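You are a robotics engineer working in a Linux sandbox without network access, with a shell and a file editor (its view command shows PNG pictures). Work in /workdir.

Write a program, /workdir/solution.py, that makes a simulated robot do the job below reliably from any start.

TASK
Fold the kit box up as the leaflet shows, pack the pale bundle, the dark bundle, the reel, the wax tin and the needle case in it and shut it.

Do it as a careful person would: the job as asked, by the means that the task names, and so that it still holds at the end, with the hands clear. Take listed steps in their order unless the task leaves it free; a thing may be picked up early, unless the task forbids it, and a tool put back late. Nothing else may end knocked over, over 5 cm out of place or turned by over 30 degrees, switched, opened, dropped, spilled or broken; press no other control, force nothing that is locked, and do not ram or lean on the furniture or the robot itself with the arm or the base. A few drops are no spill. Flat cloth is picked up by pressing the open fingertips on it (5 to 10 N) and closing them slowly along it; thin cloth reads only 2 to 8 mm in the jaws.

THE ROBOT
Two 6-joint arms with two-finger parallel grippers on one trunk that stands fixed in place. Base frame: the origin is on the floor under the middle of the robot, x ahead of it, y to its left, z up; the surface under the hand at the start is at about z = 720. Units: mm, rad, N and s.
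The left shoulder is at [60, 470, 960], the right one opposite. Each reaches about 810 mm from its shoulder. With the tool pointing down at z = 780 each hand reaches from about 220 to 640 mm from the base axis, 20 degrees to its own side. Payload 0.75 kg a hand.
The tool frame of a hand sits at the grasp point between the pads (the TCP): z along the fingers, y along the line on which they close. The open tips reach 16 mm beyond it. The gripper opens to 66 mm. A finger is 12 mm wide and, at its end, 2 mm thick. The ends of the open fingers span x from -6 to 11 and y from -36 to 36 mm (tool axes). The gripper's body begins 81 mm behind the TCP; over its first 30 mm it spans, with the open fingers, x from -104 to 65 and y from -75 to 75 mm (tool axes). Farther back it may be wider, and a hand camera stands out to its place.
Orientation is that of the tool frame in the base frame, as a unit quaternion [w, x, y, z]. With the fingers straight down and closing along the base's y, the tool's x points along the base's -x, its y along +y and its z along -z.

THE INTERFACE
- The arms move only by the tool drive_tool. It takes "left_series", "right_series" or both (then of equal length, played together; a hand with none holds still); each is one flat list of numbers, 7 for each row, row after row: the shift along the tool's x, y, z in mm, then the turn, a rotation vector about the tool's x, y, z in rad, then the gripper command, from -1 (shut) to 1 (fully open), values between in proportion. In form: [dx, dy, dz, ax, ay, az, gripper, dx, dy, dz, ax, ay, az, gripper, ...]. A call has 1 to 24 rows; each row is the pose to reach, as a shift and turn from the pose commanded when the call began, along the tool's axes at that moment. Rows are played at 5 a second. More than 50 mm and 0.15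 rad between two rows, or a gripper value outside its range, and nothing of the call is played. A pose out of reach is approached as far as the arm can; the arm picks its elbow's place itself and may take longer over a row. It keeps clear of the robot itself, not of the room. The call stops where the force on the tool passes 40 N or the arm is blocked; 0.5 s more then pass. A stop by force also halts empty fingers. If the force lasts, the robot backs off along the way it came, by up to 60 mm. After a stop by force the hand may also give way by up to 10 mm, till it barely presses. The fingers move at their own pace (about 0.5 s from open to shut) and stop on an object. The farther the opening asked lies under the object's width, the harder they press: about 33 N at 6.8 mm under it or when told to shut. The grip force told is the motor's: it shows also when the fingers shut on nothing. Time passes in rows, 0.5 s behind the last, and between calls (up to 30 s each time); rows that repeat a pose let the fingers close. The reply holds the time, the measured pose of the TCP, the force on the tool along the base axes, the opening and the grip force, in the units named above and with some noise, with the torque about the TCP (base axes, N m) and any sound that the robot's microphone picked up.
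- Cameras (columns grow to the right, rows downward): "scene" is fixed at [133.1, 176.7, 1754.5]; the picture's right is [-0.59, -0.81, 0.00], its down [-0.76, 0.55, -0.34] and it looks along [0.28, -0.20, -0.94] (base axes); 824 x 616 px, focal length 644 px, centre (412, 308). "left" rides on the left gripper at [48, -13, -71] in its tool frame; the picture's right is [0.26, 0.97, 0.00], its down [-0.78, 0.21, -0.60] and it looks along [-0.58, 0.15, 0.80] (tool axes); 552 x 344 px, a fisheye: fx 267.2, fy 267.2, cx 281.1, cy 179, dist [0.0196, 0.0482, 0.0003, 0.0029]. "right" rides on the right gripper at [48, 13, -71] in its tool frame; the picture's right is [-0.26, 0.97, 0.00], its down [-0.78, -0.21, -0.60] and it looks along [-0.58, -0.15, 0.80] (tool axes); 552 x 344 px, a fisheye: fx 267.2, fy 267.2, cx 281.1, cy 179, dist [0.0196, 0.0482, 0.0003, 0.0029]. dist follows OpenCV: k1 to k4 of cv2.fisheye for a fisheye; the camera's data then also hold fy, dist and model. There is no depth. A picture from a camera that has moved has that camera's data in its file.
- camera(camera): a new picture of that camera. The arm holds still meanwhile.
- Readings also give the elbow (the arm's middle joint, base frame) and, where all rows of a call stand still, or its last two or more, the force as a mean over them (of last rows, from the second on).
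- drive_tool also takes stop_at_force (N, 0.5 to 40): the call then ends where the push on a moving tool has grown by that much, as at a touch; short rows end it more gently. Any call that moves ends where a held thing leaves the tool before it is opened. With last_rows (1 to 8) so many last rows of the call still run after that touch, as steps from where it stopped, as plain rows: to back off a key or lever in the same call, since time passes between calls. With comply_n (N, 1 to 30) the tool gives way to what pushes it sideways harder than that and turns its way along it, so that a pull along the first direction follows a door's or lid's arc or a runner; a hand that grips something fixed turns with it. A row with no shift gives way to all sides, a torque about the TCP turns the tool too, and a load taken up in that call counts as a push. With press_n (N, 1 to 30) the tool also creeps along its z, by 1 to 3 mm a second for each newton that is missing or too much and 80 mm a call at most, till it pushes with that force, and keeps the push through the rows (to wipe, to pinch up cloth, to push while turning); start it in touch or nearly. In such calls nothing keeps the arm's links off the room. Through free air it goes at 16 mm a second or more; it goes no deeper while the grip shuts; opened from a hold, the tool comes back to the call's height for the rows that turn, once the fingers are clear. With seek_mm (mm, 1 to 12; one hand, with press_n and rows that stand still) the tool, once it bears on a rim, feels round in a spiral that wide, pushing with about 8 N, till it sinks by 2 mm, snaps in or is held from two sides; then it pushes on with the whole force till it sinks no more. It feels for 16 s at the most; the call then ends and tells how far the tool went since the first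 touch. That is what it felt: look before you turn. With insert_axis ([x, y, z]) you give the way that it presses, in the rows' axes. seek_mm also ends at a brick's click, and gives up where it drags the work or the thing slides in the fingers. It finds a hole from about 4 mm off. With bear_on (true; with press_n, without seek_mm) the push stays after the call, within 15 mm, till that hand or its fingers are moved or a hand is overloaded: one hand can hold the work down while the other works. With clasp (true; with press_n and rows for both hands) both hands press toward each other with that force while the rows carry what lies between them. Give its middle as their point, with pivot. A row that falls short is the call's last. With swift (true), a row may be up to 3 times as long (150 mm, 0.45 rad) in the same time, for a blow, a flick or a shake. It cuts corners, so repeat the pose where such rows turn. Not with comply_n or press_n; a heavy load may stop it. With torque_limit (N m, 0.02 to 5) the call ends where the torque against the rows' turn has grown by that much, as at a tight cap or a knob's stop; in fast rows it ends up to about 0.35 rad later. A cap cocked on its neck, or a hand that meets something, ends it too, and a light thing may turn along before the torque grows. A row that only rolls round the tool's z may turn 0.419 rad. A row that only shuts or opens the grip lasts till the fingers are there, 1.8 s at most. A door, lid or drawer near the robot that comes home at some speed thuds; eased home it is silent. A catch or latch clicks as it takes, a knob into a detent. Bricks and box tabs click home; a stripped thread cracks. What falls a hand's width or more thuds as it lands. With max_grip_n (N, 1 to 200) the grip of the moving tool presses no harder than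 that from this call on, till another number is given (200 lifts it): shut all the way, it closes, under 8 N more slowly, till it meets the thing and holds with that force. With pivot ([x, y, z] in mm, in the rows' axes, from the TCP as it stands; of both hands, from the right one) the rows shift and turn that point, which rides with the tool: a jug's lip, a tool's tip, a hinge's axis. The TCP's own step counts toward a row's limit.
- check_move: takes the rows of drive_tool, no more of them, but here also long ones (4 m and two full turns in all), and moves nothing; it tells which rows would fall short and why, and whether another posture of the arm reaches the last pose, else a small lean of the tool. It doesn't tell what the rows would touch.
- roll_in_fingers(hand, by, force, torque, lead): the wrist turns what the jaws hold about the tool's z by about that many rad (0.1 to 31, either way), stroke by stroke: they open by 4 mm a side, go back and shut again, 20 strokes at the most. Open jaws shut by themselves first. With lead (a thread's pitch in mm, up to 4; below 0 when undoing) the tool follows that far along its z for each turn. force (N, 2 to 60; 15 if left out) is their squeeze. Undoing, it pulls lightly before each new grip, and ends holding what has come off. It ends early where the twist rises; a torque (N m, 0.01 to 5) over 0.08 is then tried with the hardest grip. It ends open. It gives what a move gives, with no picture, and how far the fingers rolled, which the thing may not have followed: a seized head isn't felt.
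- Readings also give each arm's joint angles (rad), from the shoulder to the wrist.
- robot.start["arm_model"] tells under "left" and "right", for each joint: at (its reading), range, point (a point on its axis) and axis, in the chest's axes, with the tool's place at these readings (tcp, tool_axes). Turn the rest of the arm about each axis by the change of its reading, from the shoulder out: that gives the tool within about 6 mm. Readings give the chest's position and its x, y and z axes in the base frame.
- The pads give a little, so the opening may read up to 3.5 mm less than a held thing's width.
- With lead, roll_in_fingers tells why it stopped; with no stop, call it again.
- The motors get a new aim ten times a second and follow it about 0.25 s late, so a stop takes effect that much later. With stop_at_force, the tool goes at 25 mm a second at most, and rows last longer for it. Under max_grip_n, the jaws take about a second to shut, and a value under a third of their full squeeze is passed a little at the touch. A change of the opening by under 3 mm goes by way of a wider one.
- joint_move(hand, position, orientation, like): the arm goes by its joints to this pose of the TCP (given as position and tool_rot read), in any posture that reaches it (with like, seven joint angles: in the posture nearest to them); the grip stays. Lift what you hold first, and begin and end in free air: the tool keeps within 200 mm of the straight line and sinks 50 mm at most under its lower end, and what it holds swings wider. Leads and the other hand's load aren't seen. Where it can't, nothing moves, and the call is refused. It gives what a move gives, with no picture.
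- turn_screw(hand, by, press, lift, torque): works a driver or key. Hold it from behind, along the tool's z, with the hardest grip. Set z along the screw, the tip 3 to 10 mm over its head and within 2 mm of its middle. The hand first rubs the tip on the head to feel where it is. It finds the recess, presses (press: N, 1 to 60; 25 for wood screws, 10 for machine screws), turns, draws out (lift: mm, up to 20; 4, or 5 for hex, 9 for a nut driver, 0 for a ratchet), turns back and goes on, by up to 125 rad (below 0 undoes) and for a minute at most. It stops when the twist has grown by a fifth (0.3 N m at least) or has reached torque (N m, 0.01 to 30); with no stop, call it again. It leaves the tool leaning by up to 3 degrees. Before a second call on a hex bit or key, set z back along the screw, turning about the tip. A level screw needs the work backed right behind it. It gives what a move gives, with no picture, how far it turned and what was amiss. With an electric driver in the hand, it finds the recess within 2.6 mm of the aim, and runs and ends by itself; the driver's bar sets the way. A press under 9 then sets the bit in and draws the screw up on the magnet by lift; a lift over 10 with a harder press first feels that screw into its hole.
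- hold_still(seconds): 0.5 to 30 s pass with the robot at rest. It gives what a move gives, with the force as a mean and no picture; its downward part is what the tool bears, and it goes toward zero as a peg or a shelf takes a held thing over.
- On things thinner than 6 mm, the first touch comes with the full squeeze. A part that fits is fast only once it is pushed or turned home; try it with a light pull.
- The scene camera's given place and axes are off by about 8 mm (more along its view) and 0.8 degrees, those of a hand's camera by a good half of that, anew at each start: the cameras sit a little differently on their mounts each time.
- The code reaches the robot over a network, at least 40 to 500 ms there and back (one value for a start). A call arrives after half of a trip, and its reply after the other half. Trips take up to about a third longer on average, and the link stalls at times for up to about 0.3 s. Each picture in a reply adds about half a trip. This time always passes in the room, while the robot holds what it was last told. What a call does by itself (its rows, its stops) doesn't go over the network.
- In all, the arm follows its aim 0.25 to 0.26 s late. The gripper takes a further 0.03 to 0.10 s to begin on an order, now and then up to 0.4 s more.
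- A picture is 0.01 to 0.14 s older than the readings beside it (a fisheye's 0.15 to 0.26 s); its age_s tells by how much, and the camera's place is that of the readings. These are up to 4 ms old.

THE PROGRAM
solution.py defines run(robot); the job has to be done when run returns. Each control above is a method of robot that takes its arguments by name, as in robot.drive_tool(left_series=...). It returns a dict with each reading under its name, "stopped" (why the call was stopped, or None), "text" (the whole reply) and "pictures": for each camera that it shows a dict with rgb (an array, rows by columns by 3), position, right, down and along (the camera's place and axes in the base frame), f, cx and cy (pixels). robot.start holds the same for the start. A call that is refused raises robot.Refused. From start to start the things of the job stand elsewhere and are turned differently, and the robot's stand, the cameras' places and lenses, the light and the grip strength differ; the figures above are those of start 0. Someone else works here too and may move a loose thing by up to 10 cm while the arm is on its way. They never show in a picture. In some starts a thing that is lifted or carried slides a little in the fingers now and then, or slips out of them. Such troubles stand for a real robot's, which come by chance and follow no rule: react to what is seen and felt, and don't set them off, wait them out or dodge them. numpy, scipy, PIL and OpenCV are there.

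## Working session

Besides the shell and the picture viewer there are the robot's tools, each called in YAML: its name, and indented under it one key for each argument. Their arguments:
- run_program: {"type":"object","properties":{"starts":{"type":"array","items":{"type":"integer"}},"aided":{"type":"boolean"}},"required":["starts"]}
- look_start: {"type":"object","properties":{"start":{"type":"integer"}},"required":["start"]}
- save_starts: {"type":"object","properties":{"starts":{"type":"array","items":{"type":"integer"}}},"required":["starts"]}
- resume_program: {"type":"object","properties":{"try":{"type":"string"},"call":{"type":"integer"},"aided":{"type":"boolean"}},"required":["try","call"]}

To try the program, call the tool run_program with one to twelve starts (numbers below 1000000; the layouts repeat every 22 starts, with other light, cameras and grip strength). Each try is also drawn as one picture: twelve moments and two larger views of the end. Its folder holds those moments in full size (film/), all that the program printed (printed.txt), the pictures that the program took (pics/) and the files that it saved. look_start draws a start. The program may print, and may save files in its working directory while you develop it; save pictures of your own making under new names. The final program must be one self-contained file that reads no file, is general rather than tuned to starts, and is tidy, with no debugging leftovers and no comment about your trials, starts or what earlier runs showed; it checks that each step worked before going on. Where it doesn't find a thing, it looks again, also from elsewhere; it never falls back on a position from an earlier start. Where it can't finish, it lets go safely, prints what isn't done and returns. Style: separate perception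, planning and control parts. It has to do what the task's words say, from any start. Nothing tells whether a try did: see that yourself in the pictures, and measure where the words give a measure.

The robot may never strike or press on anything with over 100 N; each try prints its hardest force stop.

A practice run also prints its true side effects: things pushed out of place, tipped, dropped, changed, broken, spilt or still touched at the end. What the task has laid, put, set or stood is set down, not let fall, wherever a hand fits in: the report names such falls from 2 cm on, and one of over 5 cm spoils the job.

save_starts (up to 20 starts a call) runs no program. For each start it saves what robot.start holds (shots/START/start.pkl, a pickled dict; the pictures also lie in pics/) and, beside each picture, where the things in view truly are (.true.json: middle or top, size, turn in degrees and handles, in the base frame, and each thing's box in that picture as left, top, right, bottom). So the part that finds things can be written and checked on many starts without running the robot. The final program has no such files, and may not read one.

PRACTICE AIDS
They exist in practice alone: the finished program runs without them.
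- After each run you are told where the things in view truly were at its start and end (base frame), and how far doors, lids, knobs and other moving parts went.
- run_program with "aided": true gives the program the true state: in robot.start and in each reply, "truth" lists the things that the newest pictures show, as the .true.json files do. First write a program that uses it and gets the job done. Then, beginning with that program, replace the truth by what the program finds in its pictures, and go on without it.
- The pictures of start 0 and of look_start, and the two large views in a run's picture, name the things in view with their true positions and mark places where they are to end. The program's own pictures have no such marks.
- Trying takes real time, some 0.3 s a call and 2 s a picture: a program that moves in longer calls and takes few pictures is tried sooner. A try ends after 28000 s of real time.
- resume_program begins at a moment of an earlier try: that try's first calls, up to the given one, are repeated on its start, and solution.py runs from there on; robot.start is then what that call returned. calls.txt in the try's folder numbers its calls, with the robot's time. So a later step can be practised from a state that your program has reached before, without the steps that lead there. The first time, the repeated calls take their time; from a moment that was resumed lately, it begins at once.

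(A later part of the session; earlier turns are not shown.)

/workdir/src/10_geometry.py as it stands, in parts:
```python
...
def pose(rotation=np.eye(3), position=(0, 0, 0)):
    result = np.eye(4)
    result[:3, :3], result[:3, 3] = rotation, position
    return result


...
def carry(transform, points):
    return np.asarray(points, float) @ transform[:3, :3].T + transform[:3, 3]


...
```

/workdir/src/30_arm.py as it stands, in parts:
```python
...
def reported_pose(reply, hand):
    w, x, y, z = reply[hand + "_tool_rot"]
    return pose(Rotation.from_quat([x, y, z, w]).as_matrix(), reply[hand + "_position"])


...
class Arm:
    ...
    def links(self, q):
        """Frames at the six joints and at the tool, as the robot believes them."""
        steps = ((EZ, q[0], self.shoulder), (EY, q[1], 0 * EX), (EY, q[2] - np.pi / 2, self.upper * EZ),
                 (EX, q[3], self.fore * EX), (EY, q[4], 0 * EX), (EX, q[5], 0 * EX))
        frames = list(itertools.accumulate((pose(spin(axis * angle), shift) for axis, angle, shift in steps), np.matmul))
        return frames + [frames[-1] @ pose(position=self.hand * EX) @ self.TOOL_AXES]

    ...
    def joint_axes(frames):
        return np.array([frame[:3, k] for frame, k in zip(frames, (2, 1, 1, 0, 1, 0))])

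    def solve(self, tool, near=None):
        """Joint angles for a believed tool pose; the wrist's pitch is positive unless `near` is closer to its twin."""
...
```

```bash
cd /workdir; cat src/40_vision.py
```

```text
# ======================================================================================
# Perception: pictures and edges
# ======================================================================================

Edges = namedtuple("Edges", "points seen normals owners")


class View:
    """A picture, its lens and the planes in which edges are sought."""

    def __init__(self, camera, picture):
        self.camera, self.lens, self.reported = camera, picture, camera_pose(picture)
        self.rgb = picture["rgb"].astype(np.float32)
        red, green, blue = cv2.split(cv2.GaussianBlur(self.rgb, (0, 0), 0.8))
        self.light, self.warmth = red + green + blue, red - blue
        self.tint = self.warmth / (self.light + 30)

    def project(self, eye, points):
        """Pixels of points in the room, seen from the camera pose `eye`."""
        lens, local = self.lens, (points - eye[:3, 3]) @ eye[:3, :3]
        if lens.get("model") == "fisheye":
            radius = np.hypot(local[..., 0], local[..., 1]) + 1e-9
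            angle = np.minimum(np.arctan2(radius, local[..., 2]), 1.5)
            scale = self._fisheye(angle) / radius
        else:
            scale = 1 / np.maximum(local[..., 2], 1)
        return local[..., :2] * scale[..., None] * (lens["f"], lens.get("fy", lens["f"])) + (lens["cx"], lens["cy"])

    def _fisheye(self, angle):
        return angle * np.polyval([*self.lens["dist"][::-1], 1], angle ** 2)

    def shows(self, pixels, border=4):
        size = np.array(self.light.shape[::-1])
        return ((pixels >= border) & (pixels < size - border)).all(-1)

    @staticmethod
    def sample(plane, pixels):
        grid = pixels.astype(np.float32).reshape(len(pixels), -1, 2)
        values = cv2.remap(plane, grid, None, cv2.INTER_LINEAR, borderMode=cv2.BORDER_REPLICATE)
        return values.reshape(pixels.shape[:-1] + plane.shape[2:])

    def across(self, eye, points, tangents, outward):
        """Pixels of edge points and the unit directions, in the picture, that lead outward across the edges."""
        pixels = self.project(eye, points)
        along = unit(self.project(eye, points + tangents) - pixels)
        normals = along[:, ::-1] * (1, -1)
        return pixels, normals * np.sign(((self.project(eye, points + outward) - pixels) * normals).sum(1))[:, None]

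    def misfit(self, eye, edges, points=None):
        """Pixel misfit of matched edges, and its change per unit twist of the points."""
        points = edges.points if points is None else points
        pixels = self.project(eye, points)
        slope = np.stack([((self.project(eye, points + step) - pixels) * edges.normals).sum(1) for step in np.eye(3)], 1)
        return ((edges.seen - pixels) * edges.normals).sum(1), np.c_[slope, np.cross(points, slope)]


def strongest_step(steps, allowed, offsets, least):
    """Offset of the strongest allowed step in each row (nearer ones are preferred), and whether there is one."""
    score = np.where(allowed, steps * (1 - 0.3 * (offsets / offsets[-1]) ** 2), 0)
    rows, best = np.arange(len(score)), np.clip(score.argmax(1), 1, len(offsets) - 2)
    before, peak, after = (steps[rows, best + k] for k in (-1, 0, 1))
    shift = np.clip((before - after) / np.minimum(2 * (before - 2 * peak + after), -1e-3), -0.5, 0.5)
    return offsets[best] + shift * (offsets[1] - offsets[0]), score[rows, best] > least


def card_rim(view, eye, box):
    """The card's visible edges: points, tangents, outward directions, owning panels, and which stand against the room."""
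    frames, origin = box.frames(), eye[:3, 3]
    parts = [(carry(frame, RIMS[name][0]), RIMS[name][1] @ frame[:3, :3].T,
              np.tile(frame[:3, 2], (len(RIMS[name][0]), 1)), np.full(len(RIMS[name][0]), index))
             for index, (name, frame) in enumerate(frames.items())]
    points, normals, faces, owners = (np.concatenate(column) for column in zip(*parts))
    tangents = np.cross(faces, normals)
    outward = unit(np.cross(points - origin, tangents))
    outward *= np.sign((outward * normals).sum(1))[:, None]
    distance = np.linalg.norm(points - origin, axis=1)
    seen = box.first_hit(origin, points - 0.5 * normals, frames) > distance - 4
    points = points + faces * np.sign((faces * outward).sum(1))[:, None] * THICK / 2
    seen &= view.shows(view.project(eye, points)) & ((points - origin) @ eye[:3, 2] > 20)
    free = np.isinf(box.first_hit(origin, points + outward * (distance * 4 / view.lens["f"])[:, None], frames))
    return tuple(column[seen] for column in (points, tangents, outward, owners, free))


def match_outline(view, eye, box, window):
    """Match the card's outline against the room to steps from card colour to a cooler one."""
    points, tangents, outward, owners, free = card_rim(view, eye, box)
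    points, tangents, outward, owners = points[free], tangents[free], outward[free], owners[free]
    if not len(points):
        return Edges(points, points[:, :2], points[:, :2], owners)
    pixels, normals = view.across(eye, points, tangents, outward)
    offsets = np.arange(-window - 4, window + 4.1, 0.5)
    line = pixels[:, None] + offsets[:, None] * normals[:, None]
    warmth, tint, light = (view.sample(plane, line) for plane in (view.warmth, view.tint, view.light))
    inner, outer = np.s_[:, :-16], np.s_[:, 16:]
    allowed = ((tint[inner] > 0.11) & (tint[inner] - tint[outer] > 0.1) & (tint[outer] < 0.1)
               & (light[outer] > 0.33 * light[inner]) & view.shows(line[outer], 1) & view.shows(line[inner], 1))
    offset, found = strongest_step(warmth[:, 6:-10] - warmth[:, 10:-6], allowed, offsets[8:-8], 8)
    return Edges(*(column[found] for column in (points, pixels + normals * offset[:, None], normals, owners)))


def robust_step(misfit, slopes, scale, offset, spread):
    """Least-squares step that discounts misfits beyond `scale` pixels; `offset` and `spread` give the prior."""
    step, prior = np.zeros(len(spread)), np.diag(1 / np.asarray(spread, float) ** 2)
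    for widen in (3, 2, 1.4, 1, 1):
        weights = 1 / (1 + ((misfit - slopes @ step) / (scale * widen)) ** 2) ** 2 / max(scale, 1) ** 2
        step = np.linalg.solve(slopes.T @ (slopes * weights[:, None]) + prior,
                               slopes.T @ (weights * misfit) - prior @ offset)
    return step


def align_view(view, eye, box, windows):
    """Move the camera pose `eye` till the card's outline fits the picture; gives the edges that fit."""
    moved = np.zeros(6)
    for window in windows:
        now = eye @ nudge(moved)
        edges = match_outline(view, now, box, window)
        misfit, slopes = view.misfit(now, edges)
        moved += robust_step(misfit, -slopes @ twists(now), window / 4, moved, vec(8, 8, 8, 2.5, 2.5, 2.5))
    good = abs(view.misfit(eye @ nudge(moved), edges)[0]) < 1.5
    return Edges(*(column[good] for column in edges))


def _finger_edges():
    """Points, tangents and outward directions of the open fingertips' outlines, in the tool frame."""
    rows = []
    for s in SIGNS:
        near, far = TIP + vec(4.75, s * OPEN / 2, 0), TIP + vec(-4.75, s * OPEN / 2, 0)
        lines = ((far, EX, (1.5, 8), -s * EY),
                 (far + 0.15 * s * EY, vec(-0.363, 0.1 * s, -1), (2, 22), -EX),
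                 (near + 3.97 * s * EY, vec(0.202, 0.442 * s, -1), (2, 14), EX))
        rows += [(start + along * t, unit(along), outward)
                 for start, along, span, outward in lines for t in np.linspace(*span, 8)]
    return tuple(np.array(column) for column in zip(*rows))


FINGER_EDGES = _finger_edges()


def match_fingers(views, mount):
    """Match the dark fingertips, which stand still in all of a hand's pictures, against what passes behind them."""
    view, (points, tangents, outward) = views[0], FINGER_EDGES
    plane = cv2.GaussianBlur(np.percentile([v.rgb[..., 0] for v in views], 70, axis=0).astype(np.float32), (0, 0), 0.7)
    shift = np.zeros(3)
    for window in (24, 16, 10, 6, 3, 3):
        eye = pose(position=shift) @ mount
        pixels, normals = view.across(eye, points, tangents, outward)
        offsets = np.arange(-window - 1, window + 1.1, 0.5)
        light = view.sample(plane, pixels[:, None] + offsets[:, None] * normals[:, None])
        offset, found = strongest_step(light[:, 4:] - light[:, :-4], True, offsets[2:-2], 12)
        edges = Edges(points[found], (pixels + normals * offset[:, None])[found], normals[found], found[found])
        misfit, slopes = view.misfit(eye, edges)
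        shift += robust_step(misfit, -slopes[:, :3], window / 4, shift, vec(5, 5, 5))
    return edges


# ======================================================================================
# Perception: calibration against the flat card
# ======================================================================================

class Calibration:
    """Finds the errors of both arms and of the scene camera from pictures of the flat card."""

    WIDE, NARROW = (30, 30, 20, 20, 12, 12, 8, 5, 3, 3), (8, 5, 3, 3)

    def __init__(self, cameras, box):
        self.cameras, self.box = cameras, box
        self.views, self.edges, self.fingers = [], [], {}
        sizes = np.cumsum([3] + [len(camera.errors) for camera in cameras.values()])
        self.columns = {name: slice(a, b) for name, a, b in zip(cameras, sizes, sizes[1:])}

    def add(self, view):
        self.views.append(view)
        self.edges.append(self._match(view, self.WIDE))
        self._adjust()

    def finish(self):
        """Refine everything together; gives for each camera how many of its pictures fit well."""
        for hand in HANDS:
            views = [view for view in self.views if view.camera == hand]
            self.fingers[hand] = views[0], match_fingers(views, self.cameras[hand].true_mount())
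        for _ in range(2):
            self._adjust()
            self.edges = [self._match(view, self.NARROW) for view in self.views]
        self._adjust()
        good = dict.fromkeys(self.cameras, 0)
        for view, edges in zip(self.views, self.edges):
            good[view.camera] += (abs(self._misfit(view, edges)[0]) < 1.2).sum() > max(30, 0.7 * len(edges.points))
        return good

    def _match(self, view, windows):
        edges = align_view(view, self.cameras[view.camera].true_camera(view.reported)[0], self.box, windows)
        return edges._replace(points=carry(inverse(on_table(self.box.place)), edges.points))

    def _misfit(self, view, edges):
        eye, motions = self.cameras[view.camera].true_camera(view.reported)
        card = on_table(self.box.place)
        misfit, slopes = view.misfit(eye, edges, carry(card, edges.points))
        block = np.zeros((len(misfit), self.columns["scene"].stop))
        block[:, :3] = slopes @ twists(pose(position=card[:3, 3]))[:, [0, 1, 5]]
        block[:, self.columns[view.camera]] = -slopes @ motions
        return misfit, block

    def _finger_misfit(self, hand):
        (view, edges), mount = self.fingers[hand], self.cameras[hand].true_mount()
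        misfit, slopes = view.misfit(mount, edges)
        block = np.zeros((len(misfit), self.columns["scene"].stop))
        block[:, self.columns[hand]][:, 12:] = -slopes @ np.c_[np.eye(6)[:, :3], twists(mount)[:, 3:]]
        return misfit, block

    def _adjust(self):
        spread = np.concatenate([(100, 100, 30)] + [3 * camera.SPREAD for camera in self.cameras.values()])
        for scale in (20, 6, 2, 1):
            rows = [self._misfit(view, edges) for view, edges in zip(self.views, self.edges)]
            rows += [self._finger_misfit(hand) for hand in self.fingers] * 3
            errors = np.concatenate([np.zeros(3)] + [camera.errors for camera in self.cameras.values()])
            step = robust_step(*(np.concatenate(column) for column in zip(*rows)), scale, errors, spread)
            self.box.place += step[:3]
            for name, camera in self.cameras.items():
                camera.errors += step[self.columns[name]]
```

```bash
cd /workdir; cat dev/load.py dev/lib0.py dev/e3.py dev/e4.py dev/tcal.py dev/kin0.py dev/tile.py; grep -n "def boxpose" -A25 dev/v0.py
```

```text
import glob
for _f in sorted(glob.glob('/workdir/src/*.py')): exec(compile(open(_f).read(),_f,'exec'))
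import pickle,time,json
np.set_printoptions(precision=2,suppress=True,linewidth=200)
import numpy as np, cv2, time, pickle, json
from scipy.spatial.transform import Rotation as Rot
np.set_printoptions(precision=1,suppress=True,linewidth=200)
H=('left','right')
def V(*a): return np.array(a,float)
def q2R(q): return Rot.from_quat([q[1],q[2],q[3],q[0]]).as_matrix()
def rot(ax,deg): return Rot.from_rotvec(np.radians(deg)*np.array(ax,float)/np.linalg.norm(ax)).as_matrix()
def frame(z,y):
    z=np.array(z,float);z/=np.linalg.norm(z);y=np.array(y,float);y-=z*(y@z);y/=np.linalg.norm(y)
    return np.stack([np.cross(y,z),y,z],1)
def ik(h,p,R):
    s=1 if h=='left' else -1
    w=p-199.7*R[:,2]-V(60,470*s,960)
    hd=np.arctan2(w[1],w[0]);r=np.hypot(w[0],w[1]);d=np.linalg.norm(w)
    a,b=305.8,300.
    c=np.clip((a*a+d*d-b*b)/(2*a*d),-1,1)
    up=np.arctan2(r,w[2])-np.arccos(c)
    q2=up-0.196
    e=np.arccos(np.clip((d*d-a*a-b*b)/(2*a*b),-1,1));q4=e+0.196
    F=rot([0,0,1],np.degrees(hd))@rot([0,1,0],np.degrees(q2+q4-np.pi/2))
    M=F.T@R@np.array([[0,0,-1],[0,1,0],[1,0,0.]]) if 0 else F.T@np.stack([R[:,2],R[:,1],-R[:,0]],1)
    q6=np.arccos(np.clip(M[0,0],-1,1));q5=np.arctan2(M[1,0],-M[2,0]);q7=np.arctan2(M[0,1],M[0,2])
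    return d,np.array([-s*hd,q2,q4,-s*q5,q6,-s*q7])
LOG=open('log.txt','w')
def log(*a):
    print(*a,file=LOG);LOG.flush()
class Arms:
    def __init__(s,robot):
        s.r=robot;s.last=robot.start;s.p={};s.R={}
        for h in H: s.sync(h)
        s.g={h:(robot.start[h+'_grip_width']/33-1 if robot.start[h+'_grip_width']>1 else -1) for h in H}
        s.g={h:float(np.clip(v,-1,1)) for h,v in s.g.items()}
        s.T={}
    def pos(s,h): return np.array(s.last[h+'_position'],float)
    def ori(s,h): return q2R(s.last[h+'_tool_rot'])
    def force(s,h): return np.array(s.last.get(h+'_mean force',s.last[h+'_ft_force']),float)
    def sync(s,h): s.p[h]=s.pos(h);s.R[h]=s.ori(h)
    def go(s,step=40,astep=.13,hold=0,**kw):
        "each hand: (p,R,g) or list of them (same count)"
        tg={h:kw.pop(h) for h in H if h in kw}
        tg={h:(v if isinstance(v,list) else [v]) for h,v in tg.items()}
        cur={h:(s.p[h],s.R[h],s.g[h]) for h in tg};rows={h:[] for h in tg}
        for i in range(len(next(iter(tg.values())))):
            n=1;nx={}
            for h in tg:
                p,R,g=tg[h][i];p=cur[h][0] if p is None else p;R=cur[h][1] if R is None else R;g=cur[h][2] if g is None else g
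                nx[h]=(p,R,g)
                n=max(n,int(np.ceil(np.linalg.norm(p-cur[h][0])/step-1e-6)),int(np.ceil(Rot.from_matrix(cur[h][1].T@R).magnitude()/astep-1e-6)))
            for h in tg:
                p,R,g=nx[h];p0,R0,g0=cur[h];rv=Rot.from_matrix(R0.T@R).as_rotvec()
                rows[h]+=[(p0+(p-p0)*t,R0@Rot.from_rotvec(rv*t).as_matrix(),g0+(g-g0)*t) for t in np.arange(1,n+1)/n]
            cur=nx
        for h in tg: rows[h]+=[rows[h][-1]]*hold
        for k in range(0,len(next(iter(rows.values()))),24):
            a={}
            for h in tg:
                out=[]
                for pp,RR,g in rows[h][k:k+24]:
                    out+=list(s.R[h].T@(pp-s.p[h]))+list(Rot.from_matrix(s.R[h].T@RR).as_rotvec())+[np.clip(g,-1,1)]
                a[h+'_series']=[float(v) for v in out];s.p[h],s.R[h],s.g[h]=pp,RR,g
            s.last=r=s.r.drive_tool(**a,**kw)
            odd=[l for l in r['text'].split('\n') if not l.startswith(('time','left_','right_','chest','left joints','right joints'))]
            if odd: log('   !!',odd)
            if r['stopped'] or any('out of reach' in l or 'short' in l for l in odd):
                for h in tg: s.sync(h)
                break
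        return s.last
    def show(s,h,tag='',B=None):
        p=s.pos(h);e=Rot.from_matrix(s.ori(h)@s.R[h].T).as_rotvec(degrees=True)
        log(tag,h[0],'t',s.last['time'],'p',p if B is None else B[1].T@(p-B[0]),'err',p-s.p[h],e,'F',s.force(h),'w',s.last[h+'_grip_width'])
    def truth(s,tag='',cams=('scene',)):
        for c in cams: r=s.r.camera(camera=c)
        T={t['name']:t for t in r.get('truth',[])};s.T.update(T)
        b=T.get('kit box')
        log('##',tag,(b['centre'],b['yaw'],b['tilt']) if b else None,{n[8:]:t['now'] for n,t in T.items() if 'now' in t and abs(t['now'])>.4})
        return T
    def box(s):
        b=s.T['kit box'];return V(b['centre'][0],b['centre'][1],720),rot([0,0,1],b['yaw'])
def tcp(tip,R,g=-1,f=0):
    "TCP for a fingertip (f=+1/-1: inner face of that finger) at tip"
    return tip-R@V(2,f*33*(g+1)/2,16)
def run(robot):
    A=Arms(robot);A.T={t['name']:t for t in robot.start['truth']}
    rng=np.random.default_rng(int(robot.start['left_position'][0]*10));rec=[]
    park={'left':(V(330,400,980),frame([0,0,-1],[0,1,0]),1),'right':(V(330,-400,980),frame([0,0,-1],[0,1,0]),1)}
    A.go(**park,hold=1);A.truth('start');B=C,Q=A.box();T0=dict(A.T)
    for h in H:
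        s=1 if h=='left' else -1;n=0
        while n<26:
            tip=C+Q@V(rng.uniform(-120,120),s*rng.uniform(-60,190),rng.uniform(40,170))
            if tip[0]>540 or tip[0]<280: continue
            R=rot([1,0,0],rng.uniform(-35,35))@rot([0,1,0],rng.uniform(-35,35))@rot([0,0,1],rng.uniform(-140,140))@frame([0,0,-1],[0,1,0])
            p=tcp(tip,R);ok=True
            rv=Rot.from_matrix(A.R[h].T@R).as_rotvec();ql=None
            for t in np.linspace(0,1,12):
                Rt=A.R[h]@Rot.from_rotvec(rv*t).as_matrix();pt=A.p[h]+(p-A.p[h])*t
                d,q=ik(h,pt,Rt)
                if d>585 or q[4]<.35 or q[4]>2 or abs(q[3])>1.6 or abs(q[5])>2.8 or (ql is not None and np.abs(q-ql).max()>.8): ok=False
                ql=q
                if (pt-Rt[:,2]*110)[0]<270 and t>.3: ok=False
            look=R@V(-.35,0,.93);cp=p+R@V(48,0,-71);hit=Q.T@(cp+look*(720-cp[2])/look[2]-C)
            if not ok or abs(hit[0])>90 or not -130<hit[1]<260: continue
            n+=1
            A.go(**{h:(p,R,1)},hold=2)
            r=robot.camera(camera=h);pic=r['pictures'][h]
            rec.append(dict(h=h,cp=p,cR=R,last={k:v for k,v in A.last.items() if k not in('truth','pictures')},pic=pic))
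        A.go(**{h:(V(330,300*s,980),park[h][1],1)});A.go(**{h:park[h]})
    sc=robot.camera(camera='scene')
    pickle.dump(dict(rec=rec,T=T0,scene=sc['pictures']['scene'],model=robot.start['arm_model']),open('rec.pkl','wb'))
def run(robot):
    A=Arms(robot);rng=np.random.default_rng(1);rec=[]
    def quat(R):
        q=Rot.from_matrix(R).as_quat();return [float(q[3]),float(q[0]),float(q[1]),float(q[2])]
    def note(tag): rec.append(dict(tag=tag,p=dict(A.p),R=dict(A.R),last={k:v for k,v in A.last.items() if k not in('truth','pictures')}))
    S={'left':1,'right':-1}
    for cen,z,y in[((400,200,830),(0,0,-1),(0,1,0)),((500,170,800),(0,.4,-1),(1,0,0)),((330,180,800),(.3,.3,-1),(1,1,0))]:
        P={h:V(cen[0],cen[1]*S[h],cen[2]) for h in H};R={h:frame((z[0],-z[1]*S[h],z[2]),(y[0]*S[h],y[1],0)) for h in H}
        for h in H:
            A.last=robot.joint_move(hand=h,position=[float(v) for v in P[h]],orientation=quat(R[h]));A.p[h]=P[h];A.R[h]=R[h];log(A.last['text'][-400:] if cen[0]==400 else '')
            A.show(h,'jm')
        note('jm')
        for amp,n in[(30,10),(10,12),(4,8)]:
            for i in range(n):
                d=rng.uniform(-amp,amp,3);a=Rot.from_rotvec(rng.uniform(-amp,amp,3)*.2,degrees=True).as_matrix()
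                A.go(step=20,hold=1,**{h:(P[h]+d*[1,S[h],1],a@R[h],1) for h in H});note(amp)
        for i in range(3):
            A.last=robot.hold_still(seconds=3);note('still')
        for z in list(range(0,30,2))+list(range(30,-1,-2)):
            A.go(**{h:(P[h]+V(0,0,z),R[h],1) for h in H});note('ramp')
    pickle.dump(dict(rec=rec,model=robot.start['arm_model']),open('rec.pkl','wb'))
exec(open('/workdir/dev/load.py').read())
import v0
for s in(14,15,9):
    D=pickle.load(open(f'/workdir/runs/006_start{s}/rec.pkl','rb'));st=pickle.load(open(f'/workdir/shots/{s}/start.pkl','rb'))
    C,Q=v0.boxpose(D['T']);truth=vec(C[0],C[1],np.degrees(np.arctan2(Q[1,0],Q[0,0])))
    res=[]
    for sl in(slice(0,26),slice(0,13),slice(13,26)):
        t=time.time()
        cams={h:Arm(h,st) for h in HANDS};cams['scene']=SceneCamera()
        cal=Calibration(cams,Box(truth+[8,-10,1]));cal.add(View('scene',D['scene']))
        for h in HANDS:
            for r in [r for r in D['rec'] if r['h']==h][sl]: cal.add(View(h,r['pic']))
        g=cal.finish();res.append((cams,cal.box))
        print(s,g,cal.box.place-truth,'rms',np.concatenate([cal._misfit(v,e)[0] for v,e in zip(cal.views,cal.edges)]).std().round(2),[cal._finger_misfit(h)[0].std().round(2) for h in HANDS],round(time.time()-t,1))
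    for h in HANDS:
        print('  ',h,res[0][0][h].errors)
        for k in(1,2):
            e=[]
            for r in D['rec']:
                if r['h']==h:
                    tip=[carry(inverse(on_table(b.place))@c[h].true_tool(c[h].solve(reported_pose(r['last'],h))),TIP) for c,b in(res[0],res[k])];e.append(tip[1]-tip[0])
            print('      half vs all: mean',np.mean(e,0),'max',np.abs(e).max(0))
from v0 import *
IDX=[0,1,3,4,5,6]
def fk(m,q):
    "returns tcp,R,axes,points (base frame)"
    R=np.eye(3);t=np.zeros(3);ax=[];pt=[]
    for k,j in enumerate(IDX):
        a=R@V(*m['axis'][j]);a/=np.linalg.norm(a);p=R@V(*m['point'][j])+t;ax.append(a);pt.append(p+V(0,0,960))
        D=Rot.from_rotvec(a*(q[k]-m['at'][j])).as_matrix();R=D@R;t=D@(t-p)+p
    u,_,v=np.linalg.svd(np.array(m['tool_axes']).T)
    return R@V(*m['tcp'])+t+V(0,0,960),R@u@v,np.array(ax),np.array(pt)
def grav(p,R,ax,pt):
    S,E,Wc=pt[1],pt[2],pt[4]
    ms=[(.79,S+(E-S)*.68,1),(.32,E+(Wc-E)*.35,2),(.41,E+(Wc-E)*.84,3),(.115,Wc+R[:,2]*47,4),(.7,p+R@V(-15,0,-110),5)]
    return np.array([sum(m*9.81*np.cross(c-pt[j],[0,0,-1])@ax[j]/1000 for m,c,l in ms if l>=j) for j in range(6)])
import sys,cv2,numpy as np,glob,json,os
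# tile.py run cols names...   (scene pictures are cropped round --c x,y)
a=sys.argv[1:];c=(400,0);half=260;S=1.0
while a[0].startswith('--'):
    k,v=a[0],a[1];a=a[2:]
    if k=='--c': c=tuple(map(float,v.split(',')))
    if k=='--h': half=float(v)
    if k=='--s': S=float(v)
run=glob.glob(f'/workdir/runs/{int(a[0]):03d}_*')[0];cols=int(a[1]);ims=[]
fs=[]
for n in a[2:]:
    if n in('scene','left','right'): fs+=sorted(glob.glob(f'{run}/pics/*_{n}.png'))[1:]
    elif n=='all': fs+=sorted(glob.glob(f'{run}/pics/*.png'))[3:]
    elif '-' in n:
        lo,hi=map(int,n.split('-'));fs+=[f for f in sorted(glob.glob(f'{run}/pics/*.png')) if lo<=int(os.path.basename(f)[:3])<=hi]
    elif n.isdigit(): fs+=sorted(glob.glob(f'{run}/pics/{int(n):03d}_*.png'))
    else: fs+=sorted(glob.glob(f'{run}/{n}'))
for f in fs:
    im=cv2.imread(f)
    if f.endswith('scene.png'):
        p=json.load(open(f[:-3]+'json'))
        u,v=np.meshgrid(np.linspace(half,-half,int(552*S)),np.linspace(half,-half,int(344*S))*344/552)
        d=np.stack([c[0]+v,c[1]+u,0*u+740],-1)-p['position']
        m=np.stack([p['cx']+p['f']*(d@p['right'])/(d@p['along']),p['cy']+p['f']*(d@p['down'])/(d@p['along'])],-1).astype(np.float32)
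        im=cv2.convertScaleAbs(cv2.remap(im,m[...,0],m[...,1],cv2.INTER_CUBIC),alpha=1.5)
    else: im=cv2.resize(im,(int(552*S),int(344*S)),interpolation=cv2.INTER_AREA if S<1 else cv2.INTER_CUBIC)
    cv2.putText(im,os.path.basename(f)[:-4],(4,14),0,.5,(0,255,255));ims.append(im)
while len(ims)%cols: ims.append(0*ims[0])
cv2.imwrite('/workdir/tmp/a.png',np.vstack([np.hstack(ims[i:i+cols]) for i in range(0,len(ims),cols)]))
54:def boxpose(T):
55-    M={'left back ear':(-107.1,111.8),'back wall':(0,112.2),'left side':(-107.2,0),'front wall':(0,-112.2),'wall top':(0,-141.2),'inner wall':(0,-169.6),'right front ear':(107.1,-112.3),'left lid wing':(-96.9,222.7),'lid':(0,219.3),'left front ear':(-107.1,-112.3),'right back ear':(107.1,111.8),'right lid wing':(96.9,222.7),'lid flap':(0,321.6),'right side':(107.2,0),'':(0,0)}
56-    a=[];b=[]
57-    for n,t in T.items():
58-        if n.startswith('kit box') and n[8:] in M and abs(t.get('now',0))<3: a.append(M[n[8:]]);b.append(t['centre'][:2])
59-    a=np.array(a);b=np.array(b);a0=a-a.mean(0);b0=b-b.mean(0)
60-    y=np.degrees(np.arctan2((a0[:,0]*b0[:,1]-a0[:,1]*b0[:,0]).sum(),(a0*b0).sum()));Q=rot([0,0,1],y)
61-    return np.r_[b.mean(0)-Q[:2,:2]@a.mean(0),720],Q
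62-def ortho(pic,c,R,k=2.5,z=2.5):
63-    u,v=np.meshgrid(np.arange(360,-210,-1/k),np.arange(150,-150,-1/k))
64-    m=project(pic,(np.stack([v,u,0*u+z],-1)-c)@R).astype(np.float32)
65-    return cv2.remap(pic['rgb'],m[...,0],m[...,1],cv2.INTER_CUBIC)
```

View /workdir/start0/pics/000_scene.png

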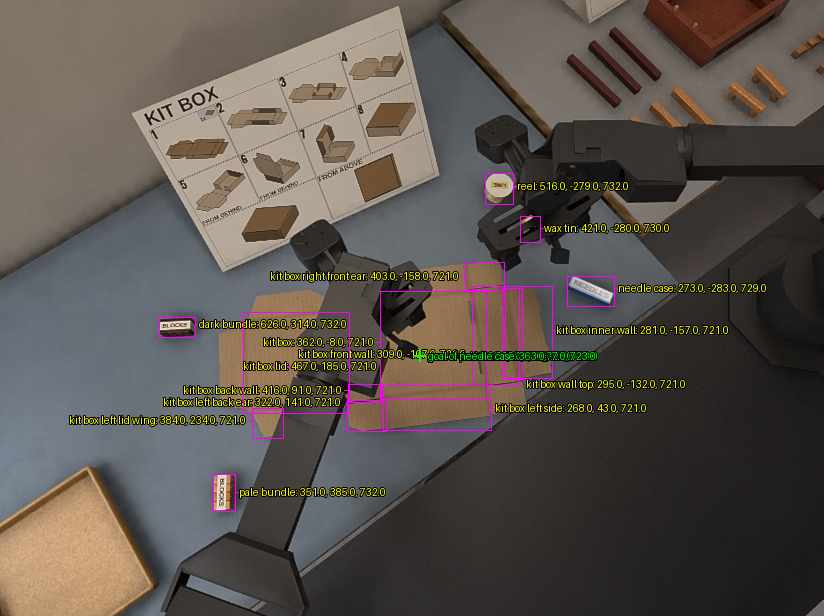

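```bash
cd /workdir; ls shots/15 shots/15/pics runs/006_start15 runs/006_start15/pics | head -60; python3 -c "
import json,glob
d=json.load(open(glob.glob('shots/15/pics/*scene.true.json')[0]))
print(type(d))
for t in (d if isinstance(d,list) else d.get('things',d)): print(t)
"; ls pics
```

```text
runs/006_start15:
calls.txt
film
film.png
log.txt
pics
printed.txt
rec.pkl
solution.py

runs/006_start15/pics:
000_left.json
000_left.png
000_right.json
000_right.png
000_scene.json
000_scene.png
002_scene.json
002_scene.png
004_left.json
004_left.png
007_left.json
007_left.png
011_left.json
011_left.png
014_left.json
014_left.png
016_left.json
016_left.png
019_left.json
019_left.png
021_left.json
021_left.png
024_left.json
024_left.png
026_left.json
026_left.png
029_left.json
029_left.png
031_left.json
031_left.png
034_left.json
034_left.png
036_left.json
036_left.png
038_left.json
038_left.png
041_left.json
041_left.png
043_left.json
043_left.png
046_left.json
046_left.png
048_left.json
048_left.png
051_left.json
051_left.png
054_left.json
054_left.png
057_left.json
<class 'dict'>
{'name': 'kit box', 'centre': [423.0, -22.0, 721.0], 'size': [163.0, 173.0, 3.0], 'yaw': -12.0, 'tilt': 0, 'foot_top_z': [720.0, 723.0], 'box': [324, 281, 462, 414]}
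{'name': 'pale bundle', 'centre': [467.0, 399.0, 732.0], 'size': [25.0, 51.0, 25.0], 'yaw': -169.0, 'tilt': 0, 'foot_top_z': [720.0, 745.0], 'box': [131, 462, 171, 499]}
{'name': 'kit box inside', 'top': [423.0, -20.0, 723.0], 'size': [136.0, 136.0], 'yaw': -12.0}
{'name': 'dark bundle', 'centre': [532.0, 443.0, 732.0], 'size': [25.0, 51.0, 25.0], 'yaw': -21.0, 'tilt': 0, 'foot_top_z': [720.0, 745.0], 'box': [84, 450, 125, 475]}
{'name': 'reel', 'centre': [463.0, -301.0, 732.0], 'size': [48.0, 48.0, 24.0], 'yaw': -7.0, 'tilt': 0, 'foot_top_z': [720.0, 744.0]}
{'name': 'wax tin', 'centre': [310.0, -220.0, 730.0], 'size': [46.0, 46.0, 21.0], 'yaw': 170.0, 'tilt': 0, 'foot_top_z': [720.0, 741.0], 'box': [517, 314, 547, 344]}
{'name': 'needle case', 'centre': [333.0, -311.0, 729.0], 'size': [75.0, 22.0, 18.0], 'yaw': -82.0, 'tilt': 0, 'foot_top_z': [720.0, 738.0], 'box': [545, 267, 586, 307]}
{'name': 'kit box wall top', 'centre': [393.0, -160.0, 721.0], 'moves': 'turns', 'axis': [-0.98, 0.21, 0.0], 'pivot': [394.0, -157.0, 721.0], 'now': -0.0, 'shut_open': [90.0, 0.0], 'box': [460, 291, 494, 355]}
{'name': 'kit box inner wall', 'centre': [388.0, -188.0, 721.0], 'handles': [[384.0, -205.0, 721.0]], 'moves': 'turns', 'axis': [-0.98, 0.21, 0.0], 'pivot': [393.0, -163.0, 721.0], 'now': -0.0, 'shut_open': [90.0, 0.0], 'box': [466, 260, 520, 353]}
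{'name': 'kit box front wall', 'centre': [399.0, -132.0, 721.0], 'moves': 'turns', 'axis': [-0.98, 0.21, 0.0], 'pivot': [405.0, -107.0, 721.0], 'now': -0.0, 'shut_open': [90.0, 0.0], 'box': [421, 273, 491, 370]}
{'name': 'kit box left front ear', 'centre': [295.0, -110.0, 721.0], 'handles': [[300.0, -134.0, 721.0]], 'moves': 'turns', 'axis': [-0.98, 0.21, 0.0], 'pivot': [300.0, -81.0, 721.0], 'now': -0.0, 'shut_open': [90.0, 0.0], 'box': [461, 357, 504, 398]}
{'name': 'kit box right front ear', 'centre': [504.0, -154.0, 721.0], 'handles': [[495.0, -176.0, 721.0]], 'moves': 'turns', 'axis': [-0.98, 0.21, 0.0], 'pivot': [511.0, -126.0, 721.0], 'now': -0.0, 'shut_open': [90.0, 0.0], 'box': [407, 248, 444, 280]}
{'name': 'kit box left lid wing', 'centre': [374.0, 216.0, 721.0], 'handles': [[362.0, 231.0, 721.0]], 'moves': 'turns', 'axis': [0.21, 0.98, 0.0], 'pivot': [393.0, 209.0, 721.0], 'now': 0.0, 'shut_open': [90.0, 0.0], 'box': [268, 426, 330, 477]}
{'name': 'kit box left back ear', 'centre': [341.0, 110.0, 721.0], 'handles': [[356.0, 129.0, 721.0]], 'moves': 'turns', 'axis': [0.98, -0.21, 0.0], 'pivot': [335.0, 82.0, 721.0], 'now': 0.0, 'shut_open': [90.0, 0.0], 'box': [332, 415, 377, 452]}
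{'name': 'kit box lid', 'centre': [468.0, 192.0, 721.0], 'moves': 'turns', 'axis': [0.98, -0.21, 0.0], 'pivot': [451.0, 113.0, 721.0], 'now': 0.0, 'shut_open': [90.0, 0.0], 'box': [201, 337, 333, 453]}
{'name': 'kit box back wall', 'centre': [446.0, 88.0, 721.0], 'moves': 'turns', 'axis': [0.98, -0.21, 0.0], 'pivot': [441.0, 63.0, 721.0], 'now': -0.0, 'shut_open': [90.0, 0.0], 'box': [295, 323, 363, 427]}
```

```bash
cd /workdir; python3 -c "
import cv2
im=cv2.imread('shots/0/pics/000_scene.png')
import numpy as np
src=np.float32([[132,112],[400,6],[440,175],[222,271]]);dst=np.float32([[0,0],[1200,0],[1200,800],[0,800]])
cv2.imwrite('tmp/a.png',cv2.convertScaleAbs(cv2.warpPerspective(im,cv2.getPerspectiveTransform(src,dst),(1200,800),flags=cv2.INTER_CUBIC),alpha=1.4))
"; ls tmp; cat runs/006_start15/calls.txt | head; cat runs/005_start15/log.txt | head -40
```

```text
a.png
all0.png
all1.png
cal.pkl
leaf.png
mosaic.npy
o.png
ortho39.png
ortho9.png
1 2.2 s drive_tool
2 2.4 s camera
3 5.5 s drive_tool
4 5.6 s camera
5 8.9 s drive_tool
6 9.0 s camera
7 14.5 s drive_tool
8 15.3 s drive_tool
9 15.5 s camera
10 19.6 s drive_tool
## start ([423.0, -22.0, 721.0], -12.0, 0) {}
left (np.float64(496.1838332284852), array([ 0.7,  0.9,  1.4,  0.9,  0.5, -1.8]))
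right (np.float64(451.8656295328704), array([ 1.2,  0.7,  1.7, -0.3,  0.7,  0.1]))
 l t 5.3 p [18.6 61.8 42.9] err [ 1.7 -0.8  3.9] [0.4 0.1 0. ] F [-7.5  6.7  4. ] w 0.0
 r t 5.3 p [-115.2  -46.7   52.1] err [1.4 2.7 4.5] [ 0.2 -0.6 -0.1] F [0.6 1.4 2.9] w 66.1
## above ([423.0, -22.0, 721.0], -12.0, 0) {}
21 l t 7.1 p [19.1 61.1 39.6] err [ 2.1 -1.6  4.6] [ 0.1  0.  -0.1] F [-4.8  4.4  4.1] w 0.0
21 r t 7.1 p [-115.4  -47.3   47.6] err [1.1 2.1 4. ] [ 0.  -0.4  0. ] F [-0.6 -1.1  3.5] w 66.1
18 l t 8.3 p [18.8 60.9 36.9] err [ 1.8 -1.7  4.9] [-0.1 -0.2 -0.1] F [-2.8  3.   4. ] w 0.0
18 r t 8.3 p [-115.3  -47.1   45.3] err [1.2 2.3 4.7] [ 0.1 -0.5  0. ] F [0.1 0.1 3.9] w 66.1
15 l t 9.6 p [18.5 61.3 33.5] err [ 1.5 -1.3  4.5] [ 0.  -0.1 -0.1] F [-3.7  3.5  4.3] w 0.0
15 r t 9.6 p [-115.3  -47.2   42.7] err [1.2 2.2 5.1] [ 0.  -0.4  0. ] F [-0.5 -0.4  3.1] w 66.1
12 l t 10.8 p [18.4 61.4 30.9] err [ 1.5 -1.2  4.9] [ 0.  -0.1 -0.1] F [-3.2  3.1  4.4] w 0.0
12 r t 10.8 p [-115.5  -47.9   38.5] err [0.9 1.6 3.9] [-0.1 -0.5  0.1] F [-1.5 -2.8  3.6] w 66.1
9 l t 12.0 p [18.  61.5 27.7] err [ 1.1 -1.   4.7] [ 0.1 -0.1 -0. ] F [-3.8  3.4  4.4] w 0.0
9 r t 12.0 p [-115.2  -46.6   36.9] err [1.4 2.8 5.3] [ 0.2 -0.5  0.2] F [0.3 0.5 3.8] w 66.1
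6 l t 13.3 p [17.6 61.8 24.6] err [ 0.8 -0.6  4.6] [ 0.   0.1 -0.1] F [-6.7  6.7  7.3] w 0.0
6 r t 13.3 p [-115.4  -47.4   33.7] err [1.1 2.  5.1] [ 0.  -0.4  0.2] F [-1.  -1.   3.8] w 66.1
3 l t 14.5 p [18.8 60.9 24.5] err [ 1.8 -1.7  7.5] [-0.1 -0.1 -0.1] F [-7.8  7.5  9.3] w 0.0
3 r t 14.5 p [-115.5  -47.8   30.3] err [0.9 1.7 4.7] [-0.1 -0.5  0.2] F [-1.2 -2.3  3.6] w 66.1
0 l t 15.7 p [19.5 60.3 24.3] err [ 2.3 -2.5 10.3] [-0.4 -0.3 -0. ] F [-8.1  8.  11.7] w 0.0
0 r t 15.7 p [-115.6  -48.4   26.8] err [0.7 1.1 4.2] [-0.2 -0.3  0.3] F [-2.2 -3.6  3.8] w 66.1
-3 l t 16.9 p [21.4 59.1 24.2] err [ 3.9 -4.  13.2] [-0.7 -0.5 -0. ] F [-8.9  8.4 13.7] w 0.0
-3 r t 16.9 p [-115.6  -48.7   24.7] err [0.6 0.8 5.1] [-0.3 -0.5  0.2] F [-3.4 -6.6  6.8] w 66.1
-6 l t 18.2 p [22.6 58.6 24.1] err [ 5.  -4.8 16.1] [-1.  -0.6 -0. ] F [-9.1  9.  16.1] w 0.0
-6 r t 18.2 p [-115.5  -48.6   24.6] err [0.7 0.9 8. ] [-0.3 -0.5  0.4] F [-5.5 -9.6 12.7] w 66.1
-9 l t 19.4 p [23.5 58.1 24.1] err [ 5.8 -5.5 19.1] [-1.1 -0.7 -0. ] F [-9.   9.1 17.5] w 0.0
-9 r t 19.4 p [-115.5  -48.5   24.6] err [0.7 1.  8. ] [-0.2 -0.4  0.6] F [-5.3 -9.8 13.1] w 66.1
-12 l t 20.6 p [24.4 57.2 23.9] err [ 6.5 -6.5 21.9] [-1.3 -0.9 -0. ] F [-9.3  9.2 19.9] w 0.0
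-12 r t 20.6 p [-115.6  -48.4   24.6] err [0.7 1.1 8. ] [-0.2 -0.4  0.7] F [-5.6 -9.3 12.9] w 66.1
-15 l t 21.9 p [26.3 56.2 23.9] err [ 8.1 -7.9 24.9] [-1.7 -1.2  0. ] F [-10.1  10.   23.1] w 0.0
-15 r t 21.9 p [-115.5  -48.4   24.6] err [0.8 1.1 8. ] [-0.2 -0.4  0.7] F [-4.1 -6.7 13.2] w 66.1
## down ([430.0, -31.0, 721.0], -12.0, 0) {}
-141 r t 23.7 p [-115.6  -48.3   24.6] err [-3.2  2.   6. ] [-0.3 -0.5  1. ] F [ -6.8 -10.8  10.4] w 66.1
-138 r t 24.9 p [-115.3  -48.    24.7] err [-5.8  2.8  6.1] [-0.4 -0.3  1.5] F [ -8.1 -12.3  11. ] w 66.1
-135 r t 26.2 p [-115.3  -47.7   24.6] err [-8.6  3.8  6. ] [-0.5 -0.3  1.8] F [ -9.8 -12.9  12.3] w 66.1
-132 r t 27.4 p [-115.3  -47.7   24.6] err [-11.6   4.4   6. ] [-0.5 -0.3  1.9] F [ -9.7 -11.   10.5] w 66.1
-129 r t 28.6 p [-113.4  -46.4   24.5] err [-12.4   5.9   5.9] [-0.4 -0.2  1.8] F [ -9.9 -10.   10.2] w 66.1
-126 r t 29.9 p [-112.9  -46.1   24.3] err [-14.7   6.7   5.7] [-0.5 -0.2  2.4] F [-11.7 -12.4  12.2] w 66.1
-123 r t 31.1 p [-109.1  -44.8   24.8] err [-13.7   7.9   6.2] [-0.2 -0.1  1.9] F [-9.9 -9.5  9.3] w 66.1
```

View /workdir/tmp/a.png

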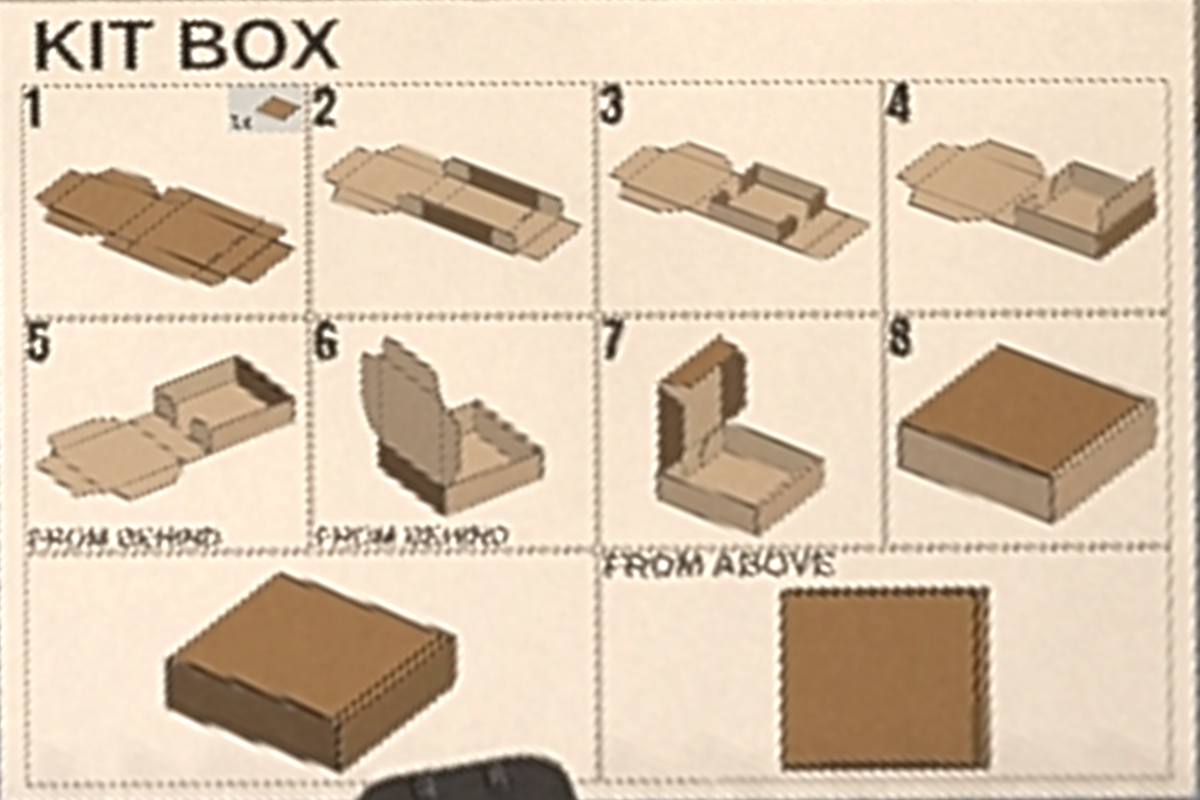

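```bash
cd /workdir; cat > dev/srv2.py <<'E'
exec(open('/workdir/dev/load.py').read())
def grav(arm,q):
    f=arm.links(q);ax=arm.joint_axes(f);pt=np.array([a[:3,3] for a in f[:6]]);S,E,W=pt[1],pt[2],pt[4];T=f[-1]
    ms=[(.79,S+(E-S)*.68,1),(.32,E+(W-E)*.35,2),(.41,E+(W-E)*.84,3),(.115,W+T[:3,2]*47,4),(.7,carry(T,vec(-15,0,-110)),5)]
    return np.array([sum(m*9.81*np.cross(c-pt[j],-EZ)@ax[j]/1000 for m,c,l in ms if l>=j) for j in range(6)])
for s in(15,9):
    D=pickle.load(open(f'/workdir/runs/007_start{s}/rec.pkl','rb'));st=pickle.load(open(f'/workdir/shots/{s}/start.pkl','rb'))
    for h in HANDS:
        arm=Arm(h,st);X=[];Y=[];G=[];Q=[]
        for r in D['rec']:
            L=r['last'];q=arm.solve(reported_pose(L,h));qc=arm.solve(pose(r['R'][h],r['p'][h]),q)
            f=arm.links(q);ax=arm.joint_axes(f);p=f[-1][:3,3]
            F=np.array(L.get(h+'_mean force',L[h+'_ft_force']));M=np.array(L[h+'_moment'])
            tau=np.array([np.cross(p-f[j][:3,3],F)@ax[j]/1000+M@ax[j] for j in range(6)])
            X.append(q-qc);Y.append(tau);G.append(grav(arm,q));Q.append(q)
        X,Y,G=map(np.array,(X,Y,G))
        out=[]
        for j in range(6):
            A=np.c_[X[:,j],G[:,j]] if j else X[:,:1]
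            c=np.linalg.lstsq(A,Y[:,j],rcond=None)[0];out.append((c.round(2).tolist(),round((Y[:,j]-A@c).std(),2),np.degrees(np.ptp(X[:,j])/2).round(2)))
        print(s,h,*out,sep='  ')
print(D['rec'][5]['last']['text'])
E
python3 dev/srv2.py
```

```text
15  left  ([27.61], np.float64(0.37), np.float64(0.4))  ([38.98, 0.02], np.float64(1.27), np.float64(1.89))  ([206.3, -0.53], np.float64(1.09), np.float64(0.92))  ([-0.16, 0.27], np.float64(0.12), np.float64(1.83))  ([-19.47, -0.08], np.float64(1.05), np.float64(0.76))  ([-0.91, -3.73], np.float64(0.05), np.float64(1.97))
15  right  ([39.43], np.float64(0.38), np.float64(0.46))  ([27.26, 0.06], np.float64(1.32), np.float64(2.04))  ([156.91, -0.46], np.float64(1.26), np.float64(0.9))  ([0.88, 0.24], np.float64(0.13), np.float64(3.71))  ([-59.06, -1.69], np.float64(0.96), np.float64(0.85))  ([-0.78, -2.38], np.float64(0.06), np.float64(3.88))
9  left  ([49.25], np.float64(0.34), np.float64(0.38))  ([41.07, 0.02], np.float64(1.26), np.float64(1.82))  ([189.55, -0.48], np.float64(1.09), np.float64(1.04))  ([0.48, 0.27], np.float64(0.13), np.float64(2.5))  ([-20.36, -0.19], np.float64(0.97), np.float64(0.96))  ([-0.51, -4.47], np.float64(0.06), np.float64(2.92))
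9  right  ([22.74], np.float64(0.36), np.float64(0.5))  ([32.34, 0.05], np.float64(1.32), np.float64(1.92))  ([193.18, -0.59], np.float64(1.18), np.float64(1.02))  ([0.82, 0.3], np.float64(0.14), np.float64(3.61))  ([-42.35, -0.8], np.float64(1.03), np.float64(0.76))  ([-0.69, -1.64], np.float64(0.05), np.float64(3.57))
time: 10.3
left_position: [420.9, 216.9, 826.3]
left_tool_rot: [0.026, -0.048, 0.998, -0.017]
left_ft_force: [-5.7, 4.0, 2.7]
left_moment: [0.08, 0.25, 0.07]
left_grip_width: 65.9
left_finger_force: 0.1
left_joint angles: [0.614, 0.459, 0.0, 1.744, -0.005, 0.88, 0.716]
left_elbow: [211.9, 363.0, 1203.0]
right_position: [421.3, -216.8, 825.4]
right_tool_rot: [0.024, -0.048, 0.998, -0.028]
right_ft_force: [-6.9, -4.3, 2.4]
right_moment: [-0.1, 0.15, -0.12]
right_grip_width: 65.9
right_finger_force: 0.0
right_joint angles: [0.644, 0.49, 0.0, 1.691, -0.091, 0.955, 0.6]
right_elbow: [215.0, -353.9, 1196.9]
left joints allow a turn about the tool's z of: [3.665, -2.269]
right joints allow a turn about the tool's z of: [2.443, -3.665]
chest position: [-0.2, 0.1, 959.8]
chest axes: [[1.0, 0.0, 0.0], [0.0, 1.0, 0.0], [0.0, 0.0, 1.0]]
```

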